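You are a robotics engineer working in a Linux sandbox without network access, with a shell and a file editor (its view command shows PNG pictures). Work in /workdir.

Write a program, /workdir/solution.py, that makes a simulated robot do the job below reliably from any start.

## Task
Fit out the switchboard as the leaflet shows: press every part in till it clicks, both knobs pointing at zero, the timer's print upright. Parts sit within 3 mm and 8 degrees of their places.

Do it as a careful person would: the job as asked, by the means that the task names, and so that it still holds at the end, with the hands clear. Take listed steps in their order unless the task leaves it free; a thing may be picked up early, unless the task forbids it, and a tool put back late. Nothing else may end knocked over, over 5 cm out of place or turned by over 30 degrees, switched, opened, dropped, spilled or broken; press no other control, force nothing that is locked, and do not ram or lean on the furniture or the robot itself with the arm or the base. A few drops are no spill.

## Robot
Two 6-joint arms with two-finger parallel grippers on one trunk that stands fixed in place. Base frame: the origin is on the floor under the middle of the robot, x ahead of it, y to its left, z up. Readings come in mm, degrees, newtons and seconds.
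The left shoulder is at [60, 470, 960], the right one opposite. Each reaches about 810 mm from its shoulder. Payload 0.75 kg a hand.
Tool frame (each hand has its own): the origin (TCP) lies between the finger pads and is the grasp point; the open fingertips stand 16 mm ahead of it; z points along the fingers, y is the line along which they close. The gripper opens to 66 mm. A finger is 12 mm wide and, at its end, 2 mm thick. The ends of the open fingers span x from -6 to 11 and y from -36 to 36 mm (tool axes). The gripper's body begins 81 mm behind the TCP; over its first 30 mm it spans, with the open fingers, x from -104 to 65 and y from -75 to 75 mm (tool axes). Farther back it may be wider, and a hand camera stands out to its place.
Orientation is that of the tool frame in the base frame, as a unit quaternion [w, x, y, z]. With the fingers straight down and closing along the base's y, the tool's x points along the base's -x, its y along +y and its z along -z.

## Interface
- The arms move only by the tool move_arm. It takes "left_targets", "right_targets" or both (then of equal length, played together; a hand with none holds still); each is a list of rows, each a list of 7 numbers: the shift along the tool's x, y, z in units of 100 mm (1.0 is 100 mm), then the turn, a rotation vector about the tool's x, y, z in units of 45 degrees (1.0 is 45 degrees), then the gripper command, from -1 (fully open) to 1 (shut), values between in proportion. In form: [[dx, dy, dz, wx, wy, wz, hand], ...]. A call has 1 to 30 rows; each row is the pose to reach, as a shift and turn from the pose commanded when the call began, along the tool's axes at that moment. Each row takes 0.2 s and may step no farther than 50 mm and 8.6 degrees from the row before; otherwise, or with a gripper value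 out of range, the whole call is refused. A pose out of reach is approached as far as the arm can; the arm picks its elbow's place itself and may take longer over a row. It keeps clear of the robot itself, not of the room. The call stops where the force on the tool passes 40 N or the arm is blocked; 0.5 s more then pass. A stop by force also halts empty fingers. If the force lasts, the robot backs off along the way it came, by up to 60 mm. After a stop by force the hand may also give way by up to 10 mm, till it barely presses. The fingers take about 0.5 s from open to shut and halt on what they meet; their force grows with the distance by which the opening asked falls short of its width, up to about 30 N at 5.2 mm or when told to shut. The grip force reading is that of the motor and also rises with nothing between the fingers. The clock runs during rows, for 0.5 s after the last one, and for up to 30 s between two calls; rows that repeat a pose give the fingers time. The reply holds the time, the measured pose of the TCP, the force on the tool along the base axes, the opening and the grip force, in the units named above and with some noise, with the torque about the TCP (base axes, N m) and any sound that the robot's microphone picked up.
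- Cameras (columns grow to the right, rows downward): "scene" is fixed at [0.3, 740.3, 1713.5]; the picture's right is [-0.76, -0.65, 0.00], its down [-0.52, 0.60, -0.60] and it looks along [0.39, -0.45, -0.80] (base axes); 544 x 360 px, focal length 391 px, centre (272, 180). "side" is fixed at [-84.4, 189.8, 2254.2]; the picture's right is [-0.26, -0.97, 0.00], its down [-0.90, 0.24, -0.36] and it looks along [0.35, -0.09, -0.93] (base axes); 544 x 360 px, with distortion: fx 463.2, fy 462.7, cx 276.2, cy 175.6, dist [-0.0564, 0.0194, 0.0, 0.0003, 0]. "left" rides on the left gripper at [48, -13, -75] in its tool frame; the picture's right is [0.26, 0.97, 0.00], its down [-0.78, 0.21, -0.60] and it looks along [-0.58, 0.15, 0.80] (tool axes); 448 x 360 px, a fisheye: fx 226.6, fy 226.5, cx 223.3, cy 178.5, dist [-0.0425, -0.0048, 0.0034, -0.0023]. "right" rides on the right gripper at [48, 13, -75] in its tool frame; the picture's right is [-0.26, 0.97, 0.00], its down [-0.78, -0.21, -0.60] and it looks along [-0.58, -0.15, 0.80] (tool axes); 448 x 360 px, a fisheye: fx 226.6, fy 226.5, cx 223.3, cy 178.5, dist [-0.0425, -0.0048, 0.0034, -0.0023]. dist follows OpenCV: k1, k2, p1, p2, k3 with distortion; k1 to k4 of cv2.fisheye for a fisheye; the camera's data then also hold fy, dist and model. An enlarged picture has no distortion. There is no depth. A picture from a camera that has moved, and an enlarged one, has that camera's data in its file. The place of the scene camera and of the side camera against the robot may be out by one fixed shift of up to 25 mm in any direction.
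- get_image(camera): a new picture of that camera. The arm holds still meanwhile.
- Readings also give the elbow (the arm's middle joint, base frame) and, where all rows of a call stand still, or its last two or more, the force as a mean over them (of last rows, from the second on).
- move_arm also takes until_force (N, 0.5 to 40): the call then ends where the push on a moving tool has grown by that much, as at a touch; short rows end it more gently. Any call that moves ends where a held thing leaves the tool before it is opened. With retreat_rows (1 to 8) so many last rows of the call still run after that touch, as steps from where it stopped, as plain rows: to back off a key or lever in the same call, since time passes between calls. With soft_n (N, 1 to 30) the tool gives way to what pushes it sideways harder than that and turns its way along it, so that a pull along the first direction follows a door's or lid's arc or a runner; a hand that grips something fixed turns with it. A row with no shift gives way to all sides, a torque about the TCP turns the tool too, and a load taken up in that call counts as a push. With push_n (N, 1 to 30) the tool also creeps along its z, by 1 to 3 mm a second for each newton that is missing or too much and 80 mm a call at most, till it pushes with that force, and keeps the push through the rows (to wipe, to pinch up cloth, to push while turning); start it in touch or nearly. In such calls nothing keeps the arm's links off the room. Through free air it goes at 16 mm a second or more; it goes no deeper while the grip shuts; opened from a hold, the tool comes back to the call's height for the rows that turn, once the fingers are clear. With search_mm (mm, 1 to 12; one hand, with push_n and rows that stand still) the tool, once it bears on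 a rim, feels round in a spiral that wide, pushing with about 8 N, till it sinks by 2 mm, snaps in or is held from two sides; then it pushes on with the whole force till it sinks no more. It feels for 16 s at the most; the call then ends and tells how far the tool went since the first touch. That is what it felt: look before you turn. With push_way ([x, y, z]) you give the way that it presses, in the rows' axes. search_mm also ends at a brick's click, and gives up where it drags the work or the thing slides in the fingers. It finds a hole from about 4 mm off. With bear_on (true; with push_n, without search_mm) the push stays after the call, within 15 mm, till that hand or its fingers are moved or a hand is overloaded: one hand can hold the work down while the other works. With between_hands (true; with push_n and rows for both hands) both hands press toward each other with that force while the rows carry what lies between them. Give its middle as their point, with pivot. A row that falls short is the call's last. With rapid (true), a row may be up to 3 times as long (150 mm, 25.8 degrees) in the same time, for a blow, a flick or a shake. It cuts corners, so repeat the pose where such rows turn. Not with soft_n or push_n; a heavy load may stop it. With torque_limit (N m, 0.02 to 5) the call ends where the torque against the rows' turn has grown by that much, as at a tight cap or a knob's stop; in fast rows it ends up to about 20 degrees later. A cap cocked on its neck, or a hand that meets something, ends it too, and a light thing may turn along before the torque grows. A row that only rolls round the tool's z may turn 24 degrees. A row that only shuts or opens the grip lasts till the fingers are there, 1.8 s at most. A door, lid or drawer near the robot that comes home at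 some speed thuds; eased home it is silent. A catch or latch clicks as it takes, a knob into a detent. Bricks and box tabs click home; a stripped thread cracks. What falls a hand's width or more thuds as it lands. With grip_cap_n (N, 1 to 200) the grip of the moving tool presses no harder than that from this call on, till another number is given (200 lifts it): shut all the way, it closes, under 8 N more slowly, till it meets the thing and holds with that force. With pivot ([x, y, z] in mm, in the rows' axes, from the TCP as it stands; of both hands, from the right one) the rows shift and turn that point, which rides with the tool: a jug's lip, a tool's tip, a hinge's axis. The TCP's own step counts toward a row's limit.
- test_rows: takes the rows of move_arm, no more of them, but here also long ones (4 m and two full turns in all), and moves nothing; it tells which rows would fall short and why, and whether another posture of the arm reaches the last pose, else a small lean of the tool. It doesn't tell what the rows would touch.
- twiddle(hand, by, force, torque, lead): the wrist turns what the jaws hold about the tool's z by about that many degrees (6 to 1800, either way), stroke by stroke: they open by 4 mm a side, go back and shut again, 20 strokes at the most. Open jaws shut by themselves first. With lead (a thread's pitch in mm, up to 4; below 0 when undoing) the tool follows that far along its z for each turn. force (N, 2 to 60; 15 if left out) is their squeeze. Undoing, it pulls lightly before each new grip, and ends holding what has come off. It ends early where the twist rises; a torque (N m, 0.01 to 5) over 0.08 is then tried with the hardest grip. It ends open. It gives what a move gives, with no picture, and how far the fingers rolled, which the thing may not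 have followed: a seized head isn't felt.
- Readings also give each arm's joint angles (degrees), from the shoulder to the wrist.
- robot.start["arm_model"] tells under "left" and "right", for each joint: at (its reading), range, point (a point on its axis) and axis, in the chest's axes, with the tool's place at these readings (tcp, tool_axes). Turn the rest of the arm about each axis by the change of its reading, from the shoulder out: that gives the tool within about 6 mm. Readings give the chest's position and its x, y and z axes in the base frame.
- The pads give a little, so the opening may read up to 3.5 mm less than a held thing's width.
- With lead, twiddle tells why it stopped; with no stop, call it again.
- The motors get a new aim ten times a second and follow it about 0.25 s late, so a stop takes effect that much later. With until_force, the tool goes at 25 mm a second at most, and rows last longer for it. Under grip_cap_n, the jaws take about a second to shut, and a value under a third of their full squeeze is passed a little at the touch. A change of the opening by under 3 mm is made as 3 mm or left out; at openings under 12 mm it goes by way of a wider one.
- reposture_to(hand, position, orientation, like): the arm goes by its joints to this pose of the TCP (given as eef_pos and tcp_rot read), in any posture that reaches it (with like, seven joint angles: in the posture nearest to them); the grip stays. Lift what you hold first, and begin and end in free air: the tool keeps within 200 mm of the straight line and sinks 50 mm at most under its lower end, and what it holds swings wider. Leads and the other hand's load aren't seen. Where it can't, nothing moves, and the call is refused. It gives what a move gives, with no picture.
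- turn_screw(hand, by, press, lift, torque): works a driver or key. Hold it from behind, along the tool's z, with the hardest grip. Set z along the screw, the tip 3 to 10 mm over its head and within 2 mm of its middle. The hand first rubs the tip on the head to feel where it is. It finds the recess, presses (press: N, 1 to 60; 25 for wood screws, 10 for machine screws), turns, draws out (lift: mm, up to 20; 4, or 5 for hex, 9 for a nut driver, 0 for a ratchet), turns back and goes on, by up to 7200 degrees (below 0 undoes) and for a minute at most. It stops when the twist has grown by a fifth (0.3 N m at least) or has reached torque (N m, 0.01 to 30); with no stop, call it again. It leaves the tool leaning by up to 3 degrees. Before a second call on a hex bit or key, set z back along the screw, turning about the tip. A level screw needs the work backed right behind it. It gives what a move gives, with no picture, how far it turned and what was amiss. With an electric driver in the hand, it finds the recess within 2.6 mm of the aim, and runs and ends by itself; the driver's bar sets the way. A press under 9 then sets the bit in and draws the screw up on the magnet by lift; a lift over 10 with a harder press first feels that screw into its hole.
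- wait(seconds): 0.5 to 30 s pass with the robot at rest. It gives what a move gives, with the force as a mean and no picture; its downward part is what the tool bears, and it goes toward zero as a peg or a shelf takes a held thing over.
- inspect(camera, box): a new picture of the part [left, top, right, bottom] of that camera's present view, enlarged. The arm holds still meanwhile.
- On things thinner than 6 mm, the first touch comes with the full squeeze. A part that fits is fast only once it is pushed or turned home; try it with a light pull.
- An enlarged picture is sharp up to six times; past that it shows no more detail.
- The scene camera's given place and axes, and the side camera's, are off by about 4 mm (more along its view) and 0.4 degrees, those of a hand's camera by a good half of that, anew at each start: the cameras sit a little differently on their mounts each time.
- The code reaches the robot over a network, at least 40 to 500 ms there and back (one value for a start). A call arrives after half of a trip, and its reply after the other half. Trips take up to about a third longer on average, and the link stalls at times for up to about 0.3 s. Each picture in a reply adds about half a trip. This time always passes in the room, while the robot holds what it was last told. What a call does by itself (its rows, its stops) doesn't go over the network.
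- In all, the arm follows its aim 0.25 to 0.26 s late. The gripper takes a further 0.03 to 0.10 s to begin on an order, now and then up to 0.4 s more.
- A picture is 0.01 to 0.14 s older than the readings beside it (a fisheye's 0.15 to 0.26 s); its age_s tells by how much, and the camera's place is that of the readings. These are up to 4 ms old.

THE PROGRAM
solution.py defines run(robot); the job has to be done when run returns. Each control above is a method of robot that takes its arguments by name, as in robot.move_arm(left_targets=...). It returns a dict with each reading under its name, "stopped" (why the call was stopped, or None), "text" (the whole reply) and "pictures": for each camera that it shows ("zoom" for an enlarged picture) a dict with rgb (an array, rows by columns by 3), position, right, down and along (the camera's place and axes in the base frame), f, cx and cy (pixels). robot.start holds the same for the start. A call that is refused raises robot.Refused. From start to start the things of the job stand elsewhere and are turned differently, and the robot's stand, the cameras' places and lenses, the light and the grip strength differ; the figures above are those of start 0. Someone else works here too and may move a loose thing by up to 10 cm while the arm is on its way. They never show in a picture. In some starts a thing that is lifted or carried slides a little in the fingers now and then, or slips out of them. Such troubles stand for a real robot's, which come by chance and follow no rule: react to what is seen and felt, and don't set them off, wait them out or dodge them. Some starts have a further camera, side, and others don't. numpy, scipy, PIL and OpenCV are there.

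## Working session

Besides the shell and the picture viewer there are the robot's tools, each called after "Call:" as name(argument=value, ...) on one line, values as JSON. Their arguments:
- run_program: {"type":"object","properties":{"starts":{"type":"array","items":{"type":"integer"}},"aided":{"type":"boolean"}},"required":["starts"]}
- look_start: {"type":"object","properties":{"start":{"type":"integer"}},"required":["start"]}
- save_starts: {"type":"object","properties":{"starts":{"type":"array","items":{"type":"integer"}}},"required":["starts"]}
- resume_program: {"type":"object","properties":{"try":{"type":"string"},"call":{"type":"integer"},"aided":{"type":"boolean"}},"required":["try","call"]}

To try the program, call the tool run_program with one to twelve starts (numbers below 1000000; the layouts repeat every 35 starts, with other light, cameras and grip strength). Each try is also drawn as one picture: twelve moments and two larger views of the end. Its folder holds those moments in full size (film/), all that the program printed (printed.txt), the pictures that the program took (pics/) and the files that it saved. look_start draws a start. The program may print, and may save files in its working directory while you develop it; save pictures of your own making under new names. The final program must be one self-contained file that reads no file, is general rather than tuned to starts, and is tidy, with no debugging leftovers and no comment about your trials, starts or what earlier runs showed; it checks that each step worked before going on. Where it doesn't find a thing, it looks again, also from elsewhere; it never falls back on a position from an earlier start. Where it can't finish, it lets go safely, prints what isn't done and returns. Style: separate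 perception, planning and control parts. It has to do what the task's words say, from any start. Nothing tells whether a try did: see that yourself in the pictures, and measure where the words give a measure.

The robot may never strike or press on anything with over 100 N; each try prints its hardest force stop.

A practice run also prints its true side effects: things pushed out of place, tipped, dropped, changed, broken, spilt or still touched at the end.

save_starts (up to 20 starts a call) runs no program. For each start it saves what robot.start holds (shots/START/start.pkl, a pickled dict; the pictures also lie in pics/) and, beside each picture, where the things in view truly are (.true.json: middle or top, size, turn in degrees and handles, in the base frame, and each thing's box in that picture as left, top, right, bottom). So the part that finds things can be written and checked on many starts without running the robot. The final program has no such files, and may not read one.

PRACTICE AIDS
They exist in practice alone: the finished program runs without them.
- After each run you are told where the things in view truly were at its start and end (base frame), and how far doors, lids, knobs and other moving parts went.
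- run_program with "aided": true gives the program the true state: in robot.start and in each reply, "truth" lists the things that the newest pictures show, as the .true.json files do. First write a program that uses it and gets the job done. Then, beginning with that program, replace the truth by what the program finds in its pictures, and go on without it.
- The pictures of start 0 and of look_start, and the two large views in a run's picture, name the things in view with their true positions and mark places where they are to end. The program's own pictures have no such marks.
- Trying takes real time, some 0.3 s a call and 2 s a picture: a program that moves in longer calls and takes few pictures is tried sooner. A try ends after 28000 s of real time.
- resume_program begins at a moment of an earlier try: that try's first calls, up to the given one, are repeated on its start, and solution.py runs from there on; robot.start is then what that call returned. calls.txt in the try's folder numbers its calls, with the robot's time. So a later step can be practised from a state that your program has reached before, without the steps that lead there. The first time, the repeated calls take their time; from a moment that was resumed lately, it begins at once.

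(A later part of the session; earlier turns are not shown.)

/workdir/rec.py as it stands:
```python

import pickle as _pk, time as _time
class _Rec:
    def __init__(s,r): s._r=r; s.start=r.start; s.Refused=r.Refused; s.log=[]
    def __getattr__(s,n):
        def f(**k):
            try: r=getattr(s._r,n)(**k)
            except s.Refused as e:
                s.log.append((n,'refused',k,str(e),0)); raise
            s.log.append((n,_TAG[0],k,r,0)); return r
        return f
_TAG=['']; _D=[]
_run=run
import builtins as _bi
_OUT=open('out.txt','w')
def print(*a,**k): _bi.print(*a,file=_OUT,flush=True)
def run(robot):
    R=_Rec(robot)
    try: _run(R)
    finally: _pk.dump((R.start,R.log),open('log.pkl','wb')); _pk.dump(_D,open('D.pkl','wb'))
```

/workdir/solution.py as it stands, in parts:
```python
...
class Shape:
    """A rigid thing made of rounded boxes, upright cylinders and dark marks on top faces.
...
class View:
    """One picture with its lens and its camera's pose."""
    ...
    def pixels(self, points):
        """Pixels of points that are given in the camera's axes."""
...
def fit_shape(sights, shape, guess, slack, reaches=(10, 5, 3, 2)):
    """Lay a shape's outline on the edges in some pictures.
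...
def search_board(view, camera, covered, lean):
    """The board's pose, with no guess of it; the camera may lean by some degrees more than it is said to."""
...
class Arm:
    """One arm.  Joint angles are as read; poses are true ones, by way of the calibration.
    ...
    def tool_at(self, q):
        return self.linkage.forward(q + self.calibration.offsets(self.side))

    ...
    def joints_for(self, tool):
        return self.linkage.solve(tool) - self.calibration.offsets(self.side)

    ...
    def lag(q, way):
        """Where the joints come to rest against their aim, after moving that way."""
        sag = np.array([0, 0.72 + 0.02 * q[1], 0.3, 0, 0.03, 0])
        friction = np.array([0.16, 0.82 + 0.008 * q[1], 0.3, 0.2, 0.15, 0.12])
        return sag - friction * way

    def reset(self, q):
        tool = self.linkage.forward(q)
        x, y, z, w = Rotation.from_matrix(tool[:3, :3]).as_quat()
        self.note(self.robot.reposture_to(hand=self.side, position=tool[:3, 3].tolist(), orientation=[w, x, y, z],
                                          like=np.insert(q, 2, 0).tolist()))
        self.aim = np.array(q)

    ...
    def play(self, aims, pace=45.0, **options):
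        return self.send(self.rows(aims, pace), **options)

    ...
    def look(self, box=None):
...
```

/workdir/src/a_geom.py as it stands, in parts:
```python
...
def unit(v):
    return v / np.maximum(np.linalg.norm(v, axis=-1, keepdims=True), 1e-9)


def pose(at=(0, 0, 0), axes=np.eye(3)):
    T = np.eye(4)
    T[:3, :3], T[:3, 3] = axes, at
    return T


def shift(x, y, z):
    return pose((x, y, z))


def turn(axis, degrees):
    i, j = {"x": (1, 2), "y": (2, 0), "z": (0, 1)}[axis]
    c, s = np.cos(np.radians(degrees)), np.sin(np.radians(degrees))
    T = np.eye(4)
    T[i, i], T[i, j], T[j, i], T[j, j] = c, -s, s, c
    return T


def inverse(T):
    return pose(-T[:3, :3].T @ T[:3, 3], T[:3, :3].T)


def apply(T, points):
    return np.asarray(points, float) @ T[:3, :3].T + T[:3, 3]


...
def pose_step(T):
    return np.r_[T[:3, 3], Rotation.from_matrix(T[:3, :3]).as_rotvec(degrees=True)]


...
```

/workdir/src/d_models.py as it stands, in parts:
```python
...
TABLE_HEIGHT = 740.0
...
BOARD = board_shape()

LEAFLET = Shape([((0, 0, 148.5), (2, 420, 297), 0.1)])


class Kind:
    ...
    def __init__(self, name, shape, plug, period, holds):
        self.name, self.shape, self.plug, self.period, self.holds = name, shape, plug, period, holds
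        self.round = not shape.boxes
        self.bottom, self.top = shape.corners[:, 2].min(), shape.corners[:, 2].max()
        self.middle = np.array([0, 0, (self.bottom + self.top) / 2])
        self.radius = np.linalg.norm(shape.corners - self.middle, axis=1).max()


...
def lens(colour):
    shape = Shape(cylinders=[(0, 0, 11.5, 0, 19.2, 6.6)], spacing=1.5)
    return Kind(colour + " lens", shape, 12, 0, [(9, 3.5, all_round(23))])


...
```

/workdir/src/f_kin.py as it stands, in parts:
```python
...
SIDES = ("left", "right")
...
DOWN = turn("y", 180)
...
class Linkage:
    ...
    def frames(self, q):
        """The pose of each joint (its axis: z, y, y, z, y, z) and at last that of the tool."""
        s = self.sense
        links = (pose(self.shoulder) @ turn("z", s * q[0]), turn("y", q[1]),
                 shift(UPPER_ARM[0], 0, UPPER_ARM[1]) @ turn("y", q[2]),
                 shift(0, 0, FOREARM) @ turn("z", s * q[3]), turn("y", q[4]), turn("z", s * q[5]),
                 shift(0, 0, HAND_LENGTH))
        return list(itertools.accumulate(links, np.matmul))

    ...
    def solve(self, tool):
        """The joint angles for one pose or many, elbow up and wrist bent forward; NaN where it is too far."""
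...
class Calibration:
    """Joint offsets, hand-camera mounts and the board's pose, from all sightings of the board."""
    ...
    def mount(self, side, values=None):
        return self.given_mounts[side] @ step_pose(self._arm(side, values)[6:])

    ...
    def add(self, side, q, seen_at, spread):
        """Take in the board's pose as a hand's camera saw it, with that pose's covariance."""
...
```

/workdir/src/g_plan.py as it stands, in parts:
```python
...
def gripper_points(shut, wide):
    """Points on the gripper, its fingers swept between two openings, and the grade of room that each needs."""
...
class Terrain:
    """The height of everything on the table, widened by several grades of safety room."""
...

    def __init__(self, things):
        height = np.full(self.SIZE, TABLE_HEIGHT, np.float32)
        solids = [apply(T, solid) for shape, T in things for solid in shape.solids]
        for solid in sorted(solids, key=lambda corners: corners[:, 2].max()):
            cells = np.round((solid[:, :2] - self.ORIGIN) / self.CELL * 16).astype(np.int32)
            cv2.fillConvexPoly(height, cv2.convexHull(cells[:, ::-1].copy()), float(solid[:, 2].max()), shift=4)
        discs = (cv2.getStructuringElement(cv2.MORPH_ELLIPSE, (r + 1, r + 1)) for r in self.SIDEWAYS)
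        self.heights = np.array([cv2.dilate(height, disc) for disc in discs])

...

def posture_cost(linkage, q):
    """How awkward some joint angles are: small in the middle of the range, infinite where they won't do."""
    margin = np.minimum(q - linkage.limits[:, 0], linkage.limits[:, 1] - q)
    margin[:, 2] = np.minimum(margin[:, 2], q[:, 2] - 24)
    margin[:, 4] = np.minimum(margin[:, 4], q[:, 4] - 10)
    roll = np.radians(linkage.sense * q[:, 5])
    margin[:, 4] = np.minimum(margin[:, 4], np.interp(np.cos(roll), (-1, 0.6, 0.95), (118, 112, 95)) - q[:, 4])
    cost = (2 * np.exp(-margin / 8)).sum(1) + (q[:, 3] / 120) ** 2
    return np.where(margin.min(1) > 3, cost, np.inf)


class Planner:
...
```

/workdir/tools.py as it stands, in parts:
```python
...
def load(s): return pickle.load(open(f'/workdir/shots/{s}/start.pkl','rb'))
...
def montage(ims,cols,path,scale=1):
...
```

View /workdir/v/all_scene.png

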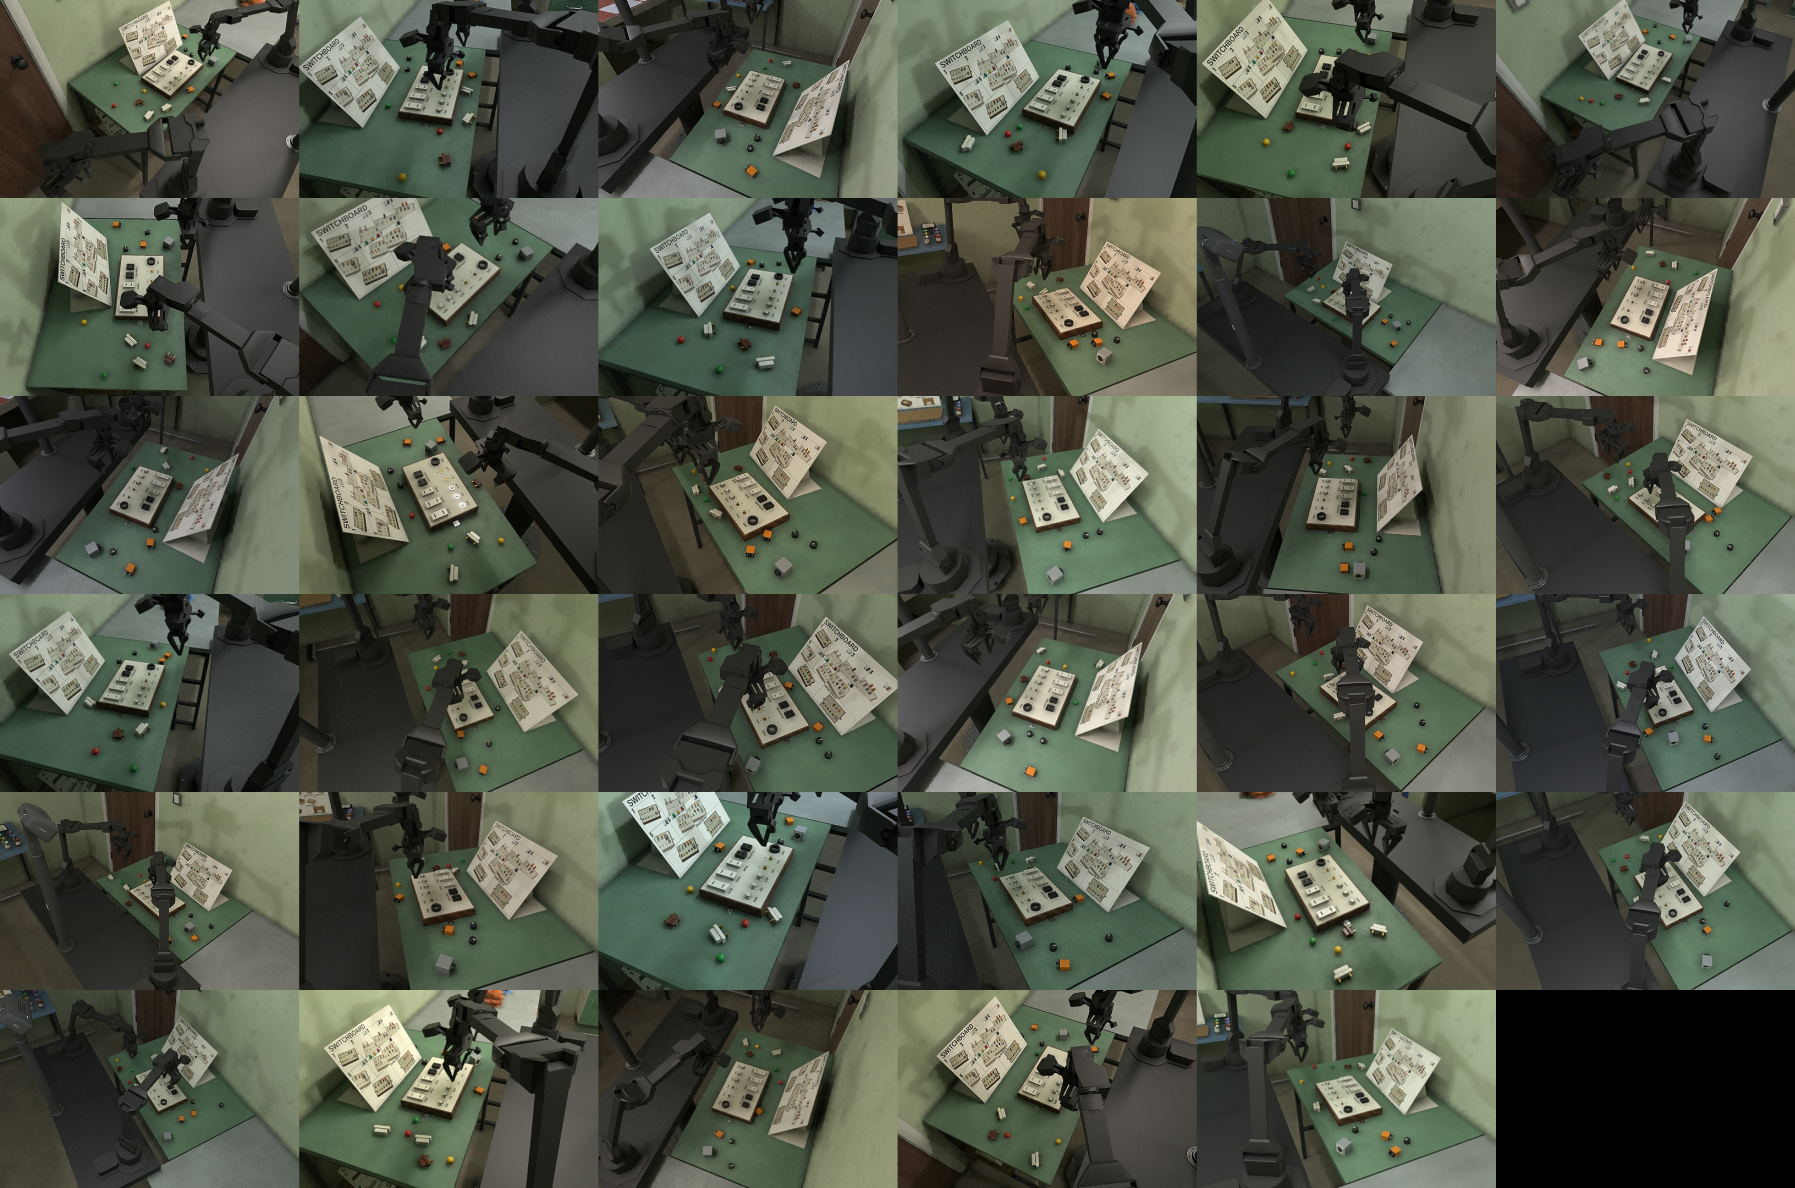

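```bash
cd /workdir && python3 - <<'E'
import re
p='src/a_geom.py'; s=open(p).read()
s=s.replace('''    T = np.eye(4)
    T[i, i], T[i, j], T[j, i], T[j, j] = c, -s, s, c
    return T
''','''    T = np.zeros(np.shape(degrees) + (4, 4)) + np.eye(4)
    T[..., i, i], T[..., i, j], T[..., j, i], T[..., j, j] = c, -s, s, c
    return T
''')
s=s.replace('''def turn(axis, degrees):
''','''def turn(axis, degrees):
    """The turn about an axis, for one angle or many."""
''')
open(p,'w').write(s)
p='src/f_kin.py'; s=open(p).read()
s=s.replace('''        s = self.sense
        links =''','''        s, q = self.sense, np.asarray(q).T
        links =''')
open(p,'w').write(s)
p='src/d_models.py'; s=open(p).read()
s=s.replace('''LEAFLET = Shape([((0, 0, 148.5), (2, 420, 297), 0.1)])
''','''LEAFLET_SIZE, LEAFLET_LEAN = (420, 297), 27.0
# The leaflet's frame lies in the middle of its bottom edge, z up its face
LEAFLET = Shape([((0, 0, LEAFLET_SIZE[1] / 2), (2, *LEAFLET_SIZE), 0.1)])


def leaflet_solids(leaflet, wider=0.0):
    """The leaflet and the prop behind it, in strips."""
    width, height = LEAFLET_SIZE
    top = apply(leaflet, [0, 0, height])
    strips = [apply(leaflet, [(0, side * (width / 2 + wider), z) for side in (-1, 1) for z in (low, low + 11)])
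              for low in range(0, height, 11)]
    return strips + [np.r_[strips[-1], strips[-1] + 2 * (top - leaflet[:3, 3]) * [1, 1, 0]]]
''')
open(p,'w').write(s)
p='src/g_plan.py'; s=open(p).read()
s=s.replace('''    def __init__(self, things):
        height = np.full(self.SIZE, TABLE_HEIGHT, np.float32)
        solids = [apply(T, solid) for shape, T in things for solid in shape.solids]
''','''    def __init__(self, solids):
        height = np.full(self.SIZE, TABLE_HEIGHT, np.float32)
''')
s+='''
    def route(self, side, start, goal, terrain, opening, load=(), grade=3):
        """Joint angles to pass on the way from start to goal, or None.

        load: points of what the hand holds, in the tool's frame.
        """
        arm = self.arms[side]
        points, _ = gripper_points(round(opening), round(opening))
        points = np.concatenate([points, np.reshape(load, (-1, 3))])

        def room(q):
            return terrain.room(arm.tool_at(q), points, np.full(len(points), grade))

        def clear(a, b, tight=0.0):
            q = np.linspace(a, b, int(abs(a - b).max() / 2) + 2)
            return np.isfinite(posture_cost(arm.linkage, q[1:], slack=-3)).all() and room(q).min() >= tight

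        def exits(q):
            """(cost, way) for ways from q up to where there is room all round."""
            tool = arm.tool_at(q)
            inward = unit((arm.linkage.shoulder - tool[:3, 3]) * [1, 1, 0])
            close = terrain.room(tool[None], points, np.ones(len(points), int))[0]
            for back, up in itertools.product((0, 40, 90, 160), (0, 20, 45, 80, 130, 200, 280)):
                n = (back + up) // 25 + 1
                tools = np.array([pose(share * (back * inward + [0, 0, up])) @ tool for share in np.arange(n + 1) / n])
                way = arm.joints_for(tools)
                if (np.isfinite(posture_cost(arm.linkage, way[1:], slack=-3)).all() and room(way[-1:])[0] >= 0
                        and terrain.room(tools, points, np.ones(len(points), int)).min() >= min(close - 1, 0)):
                    yield up + 1.5 * back, list(way[1:]) if up + back else []

        pairs = sorted(itertools.product(exits(start), exits(goal)), key=lambda pair: pair[0][0] + pair[1][0])
        for (_, out), (_, back) in pairs[:250]:
            if clear(([start] + out)[-1], ([goal] + back)[-1]):
                return out + back[::-1] + [goal]
        return None
'''
s=s.replace("def posture_cost(linkage, q):","def posture_cost(linkage, q, slack=3):").replace("margin.min(1) > 3, cost","margin.min(1) > slack, cost")
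open(p,'w').write(s)
E
cat > exp5.py <<'E'
def solids(things): return [apply(T,s) for sh,T in things for s in sh.solids]
def calibration_looks(arm, planner, terrain, count):
    outward, board = np.sign(arm.linkage.shoulder[1]), arm.calibration.board()
    tools = np.array([board @ shift(x, outward * y, z) @ turn("x", -outward * inward) @ turn("y", pitch) @ turn("z", roll) @ DOWN
                      for x, y, z, inward, pitch, roll in itertools.product((-90, -20), (30, 100, 170), (100, 160), (0, 22, 44), (-20, 8), range(-100, 101, 25))])
    q = arm.joints_for(tools)
    way = unit((np.linalg.inv(tools @ arm.calibration.mount(arm.side)) @ board)[:, :3, 3])
    points, _ = gripper_points(66, 66)
    good = (posture_cost(arm.linkage, q) < 1.5) & (way[:, 2] > 0.8) & (way[:, 1] < 0.2 * way[:, 2]) & (terrain.room(tools, points, np.full(len(points), 4)) > 0)
    q = q[good]
    chosen = [np.argmax(way[good, 2])]
    while len(chosen) < count:
        chosen.append(np.argmax(np.linalg.norm(q[:, None] - q[chosen], axis=2).min(1)))
    return [q[chosen[0]]] + sorted(q[chosen[1:]], key=lambda angles: angles[5])
def run(robot):
    np.set_printoptions(precision=2,suppress=True,linewidth=200)
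    arms={s:Arm(robot,s) for s in SIDES}; P=Planner(arms)
    cal=Calibration({s:arms[s].linkage for s in SIDES},{s:arms[s].given_mount for s in SIDES},shift(480,0,780))
    for s,g in (('left',1),('right',-1)):
        a=arms[s]; a.calibration=cal; a.lens=View(robot.start['pictures'][s]); a.park=a.linkage.solve(shift(300,g*600,1020)@turn('z',g*30)@DOWN)
        a.reset(a.park)
    def snap(a,tag,box=None):
        r=robot.get_image(camera=a.side) if box is None else robot.inspect(camera=a.side,box=[int(b) for b in box])
        pic=r['pictures'][a.side if box is None else 'zoom']
        _D.append(dict(tag=tag,side=a.side,pic=pic,cam=a.tool@cal.mount(a.side),mount=cal.mount(a.side),q=a.q.copy(),opening=a.opening,truth=r['truth'],B=cal.board())); return r
    for s,g in (('left',1),('right',-1)):
        a=arms[s]
        q=a.joints_for(shift(370,g*110,1040)@turn('y',-5)@DOWN); a.play([q,q]); sight=a.look(); snap(a,'first')
        T,su,sp=search_board(*sight,4); print(s,'board',su,T[:3,3])
        cal.add(s,a.q,inverse(sight[1])@T,sp); B=cal.board()
        terr=Terrain(solids([(BOARD,B)])+leaflet_solids(shift(B[0,3]+130,B[1,3],740)@turn('y',27),130))
        def go(q):
            r=P.route(s,a.q,q,terr,66)
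            if r is None: print('no route',a.q,q); return False
            return a.play([x-a.lag(x,0) for x in r+[q]])
        for q in calibration_looks(a,P,terr,7):
            if not go(q): continue
            sight=a.look(); T,su,sp=fit_shape([sight],BOARD,cal.board(),(8,8,8,2,2,2),(14,9,5,3,2))
            print('  ',q,'%.2f'%su,pose_step(inverse(cal.board())@T))
            if su>.5: cal.add(s,a.q,inverse(sight[1])@T,sp)
        print(cal.values)
        for name,(x,y,z,lean) in dict(mid=(400,60,1050,25),midnear=(350,60,1030,-5),near=(370,300,1050,0),far=(480,300,1050,18)).items():
            q=a.joints_for(shift(x,g*y+.5*B[1,3],z)@turn('y',-lean)@DOWN)
            if np.isnan(q).any(): print('unreachable',name); continue
            if not go(q): continue
            r=snap(a,name)
            if name in('near','far'):
                for t in r['truth']:
                    if 'leaf' in t['name'] or (t['centre'][0]>480)!=(name=='far') or t['centre'][1]*g<0: continue
                    c=apply(inverse(a.tool@cal.mount(s)),[t['centre']]); u=a.lens.pixels(c)[0]; w=226*60/np.linalg.norm(c)
                    if w<u[0]<448-w and 0<u[1]<300: snap(a,'zoom '+t['name'],[u[0]-w,max(u[1]-w,0),u[0]+w,u[1]+w])
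        go(a.park)
E
cat > mk.sh <<'E'
#!/bin/bash
cd /workdir; cat src/[a-h]_*.py "$@" rec.py > solution.py; python3 -m py_compile solution.py
E
chmod +x mk.sh; ./mk.sh exp5.py
```

```text
(no output)
```

Call:
run_program(starts=[0,14], aided=true)

```text
start 0: the program ran to its end; ended at 84 s after 65 calls; force stops 0; side effects: none; picture: runs/017_start0/film.png
truly, at the start (base frame, mm): porcelain fuse middle [412.0, 271.0, 752.0], turned 6.0 degrees; porcelain fuse middle [373.0, 173.0, 752.0], turned -12.0 degrees; small fuse middle [510.0, 240.0, 750.0], turned -21.0 degrees; relay middle [353.0, -15.0, 751.0], turned -115.0 degrees; relay middle [662.0, -404.0, 751.0], turned -76.0 degrees; timer middle [374.0, -298.0, 762.0], turned 88.0 degrees; red lamp lens middle [602.0, 345.0, 750.0], turned -178.0 degrees; yellow lamp lens middle [546.0, 162.0, 750.0], turned -118.0 degrees; green lamp lens middle [712.0, 228.0, 750.0], turned -171.0 degrees; heat knob middle [518.0, -278.0, 750.0], turned 77.0 degrees; heat knob middle [577.0, -296.0, 750.0], turned 0.0 degrees; switchboard leaflet middle [738.0, -131.0, 873.0], turned -94.0 degrees
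truly, at the end (base frame, mm): porcelain fuse middle [412.0, 271.0, 752.0], turned 6.0 degrees; porcelain fuse middle [373.0, 173.0, 752.0], turned -12.0 degrees; small fuse middle [510.0, 240.0, 750.0], turned -21.0 degrees; relay middle [353.0, -15.0, 751.0], turned -115.0 degrees; relay middle [662.0, -404.0, 751.0], turned -76.0 degrees; timer middle [374.0, -298.0, 762.0], turned 88.0 degrees; red lamp lens middle [602.0, 345.0, 750.0], turned -178.0 degrees; yellow lamp lens middle [546.0, 162.0, 750.0], turned -118.0 degrees; green lamp lens middle [712.0, 228.0, 750.0], turned -171.0 degrees; heat knob middle [518.0, -278.0, 750.0], turned 77.0 degrees; heat knob middle [577.0, -296.0, 750.0], turned 0.0 degrees

start 14: the program ran to its end; ended at 87 s after 63 calls; force stops 0; side effects: none; picture: runs/017_start14/film.png
truly, at the start (base frame, mm): porcelain fuse middle [411.0, -93.0, 752.0], turned 26.0 degrees; porcelain fuse middle [400.0, 97.0, 752.0], turned 169.0 degrees; small fuse middle [655.0, 150.0, 750.0], turned 30.0 degrees; relay middle [438.0, -330.0, 751.0], turned 51.0 degrees; relay middle [530.0, -303.0, 753.0], turned -139.0 degrees; timer middle [492.0, -446.0, 762.0], turned -170.0 degrees; red lamp lens middle [468.0, 164.0, 750.0], turned 48.0 degrees; yellow lamp lens middle [444.0, 247.0, 750.0], turned 161.0 degrees; green lamp lens middle [412.0, 16.0, 750.0], turned 33.0 degrees; heat knob middle [659.0, -424.0, 750.0], turned 91.0 degrees; heat knob middle [632.0, -349.0, 750.0], turned -1.0 degrees
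truly, at the end (base frame, mm): porcelain fuse middle [411.0, -93.0, 752.0], turned 26.0 degrees; porcelain fuse middle [400.0, 97.0, 752.0], turned 169.0 degrees; small fuse middle [655.0, 150.0, 750.0], turned 30.0 degrees; relay middle [438.0, -330.0, 751.0], turned 51.0 degrees; relay middle [530.0, -303.0, 753.0], turned -139.0 degrees; timer middle [492.0, -446.0, 762.0], turned -170.0 degrees; red lamp lens middle [468.0, 164.0, 750.0], turned 48.0 degrees; yellow lamp lens middle [444.0, 247.0, 750.0], turned 161.0 degrees; green lamp lens middle [412.0, 16.0, 750.0], turned 33.0 degrees; heat knob middle [659.0, -424.0, 750.0], turned 91.0 degrees; heat knob middle [632.0, -349.0, 750.0], turned -1.0 degrees
```

```bash
cd /workdir && cat runs/017_start14/out.txt; python3 -c "
from dev import *
ims=[]
for s in (0,14):
    D=pickle.load(open(f'runs/017_start{s}/D.pkl','rb'))
    ims+=[d['pic']['rgb'] for d in D if not d['tag'].startswith('zoom') and d['tag']!='first']
    print([d['tag'] for d in D])
montage(ims,4,'v/a.png')
"
```

```text
left board 0.6148885620744232 [ 561.74 -101.28  782.43]
   [ 37.26  39.47  56.57  22.99  76.01 -15.09] 0.57 [-4.7  -0.75  1.84  0.12  1.81 -0.46]
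   [  39.82   27.22  101.03   68.33   14.75 -110.06] 0.53 [ 0.71  3.64 -0.25 -0.12  0.01  0.56]
   [ 39.82  27.22 101.03  68.33  14.75 -10.06] 0.53 [-2.67 -0.95 -0.88 -0.05 -0.11  0.03]
   [54.49 55.77 39.33 -6.37 55.42 63.8 ] 0.61 [-0.75 -0.13  0.59  0.05 -0.09  0.03]
   [39.82 21.   97.9  44.48 20.12 89.98] 0.56 [-0.35 -0.27 -0.55 -0.2   0.28  0.02]
   [ 27.57  46.5   51.59  45.03  70.15 116.3 ] 0.60 [-1.41 -0.44  0.56  0.1   0.16  0.06]
   [ 54.49  55.77  39.33  -6.37  55.42 163.8 ] 0.68 [ 1.14  0.53  0.92  0.05  0.36 -0.02]
[ 559.84 -102.39  779.55    0.42   -0.      0.33   -0.59   -1.08    0.46   -2.59    0.7     0.35    5.08    0.16   -0.16   -0.11    0.      0.      0.      0.      0.      0.      0.      0.
    0.      0.      0.      0.  ]
unreachable midnear
right board 0.6305069564166449 [547.54 -86.57 774.96]
   [30.01 30.94 71.27 26.32 73.04 20.25] 0.67 [-2.73  3.3  -2.11 -0.27  0.41  0.04]
   [   9.52   14.48  122.95   80.85   34.61 -149.29] 0.62 [ 2.03 -1.82 -0.73  0.08 -0.18 -0.32]
   [ 19.58  41.23  64.84  26.7   73.64 -90.95] 0.74 [-0.11 -2.08 -0.77 -0.38 -0.16 -0.04]
   [ 20.66  17.19 118.39  84.    27.38 -43.44] 0.71 [-1.16 -0.26 -0.34 -0.05  0.26  0.03]
   [ 29.07   9.22 104.2  -10.59  48.39 -41.35] 0.65 [ 0.35  0.43  1.56 -0.03 -0.01  0.33]
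   [ 30.3   14.68 107.64  60.87  24.77  89.35] 0.68 [-0.79  0.59  1.13 -0.06  0.49  0.03]
   [ 43.98  24.76  80.71 -13.62  59.66 147.73] 0.74 [ 0.53 -0.41  0.75 -0.16  0.38 -0.07]
[ 553.3  -108.21  780.24   -0.17    0.67    0.26   -0.57   -1.09    0.46   -2.52    0.59    0.31    5.18    0.16   -0.15   -0.1     0.43    0.06    0.01   -2.21    1.15    2.78    1.06    1.2
   -2.23    0.01    0.04    0.04]
['first', 'mid', 'midnear', 'near', 'zoom porcelain fuse', 'zoom porcelain fuse', 'far', 'zoom small fuse', 'zoom red lamp lens', 'zoom yellow lamp lens', 'zoom green lamp lens', 'first', 'mid', 'midnear', 'near', 'zoom relay', 'zoom timer', 'far', 'zoom relay', 'zoom heat knob', 'zoom heat knob']
['first', 'mid', 'near', 'zoom porcelain fuse', 'zoom red lamp lens', 'zoom yellow lamp lens', 'zoom green lamp lens', 'far', 'zoom small fuse', 'first', 'mid', 'midnear', 'near', 'zoom porcelain fuse', 'zoom relay', 'far', 'zoom relay', 'zoom timer', 'zoom heat knob', 'zoom heat knob']
```

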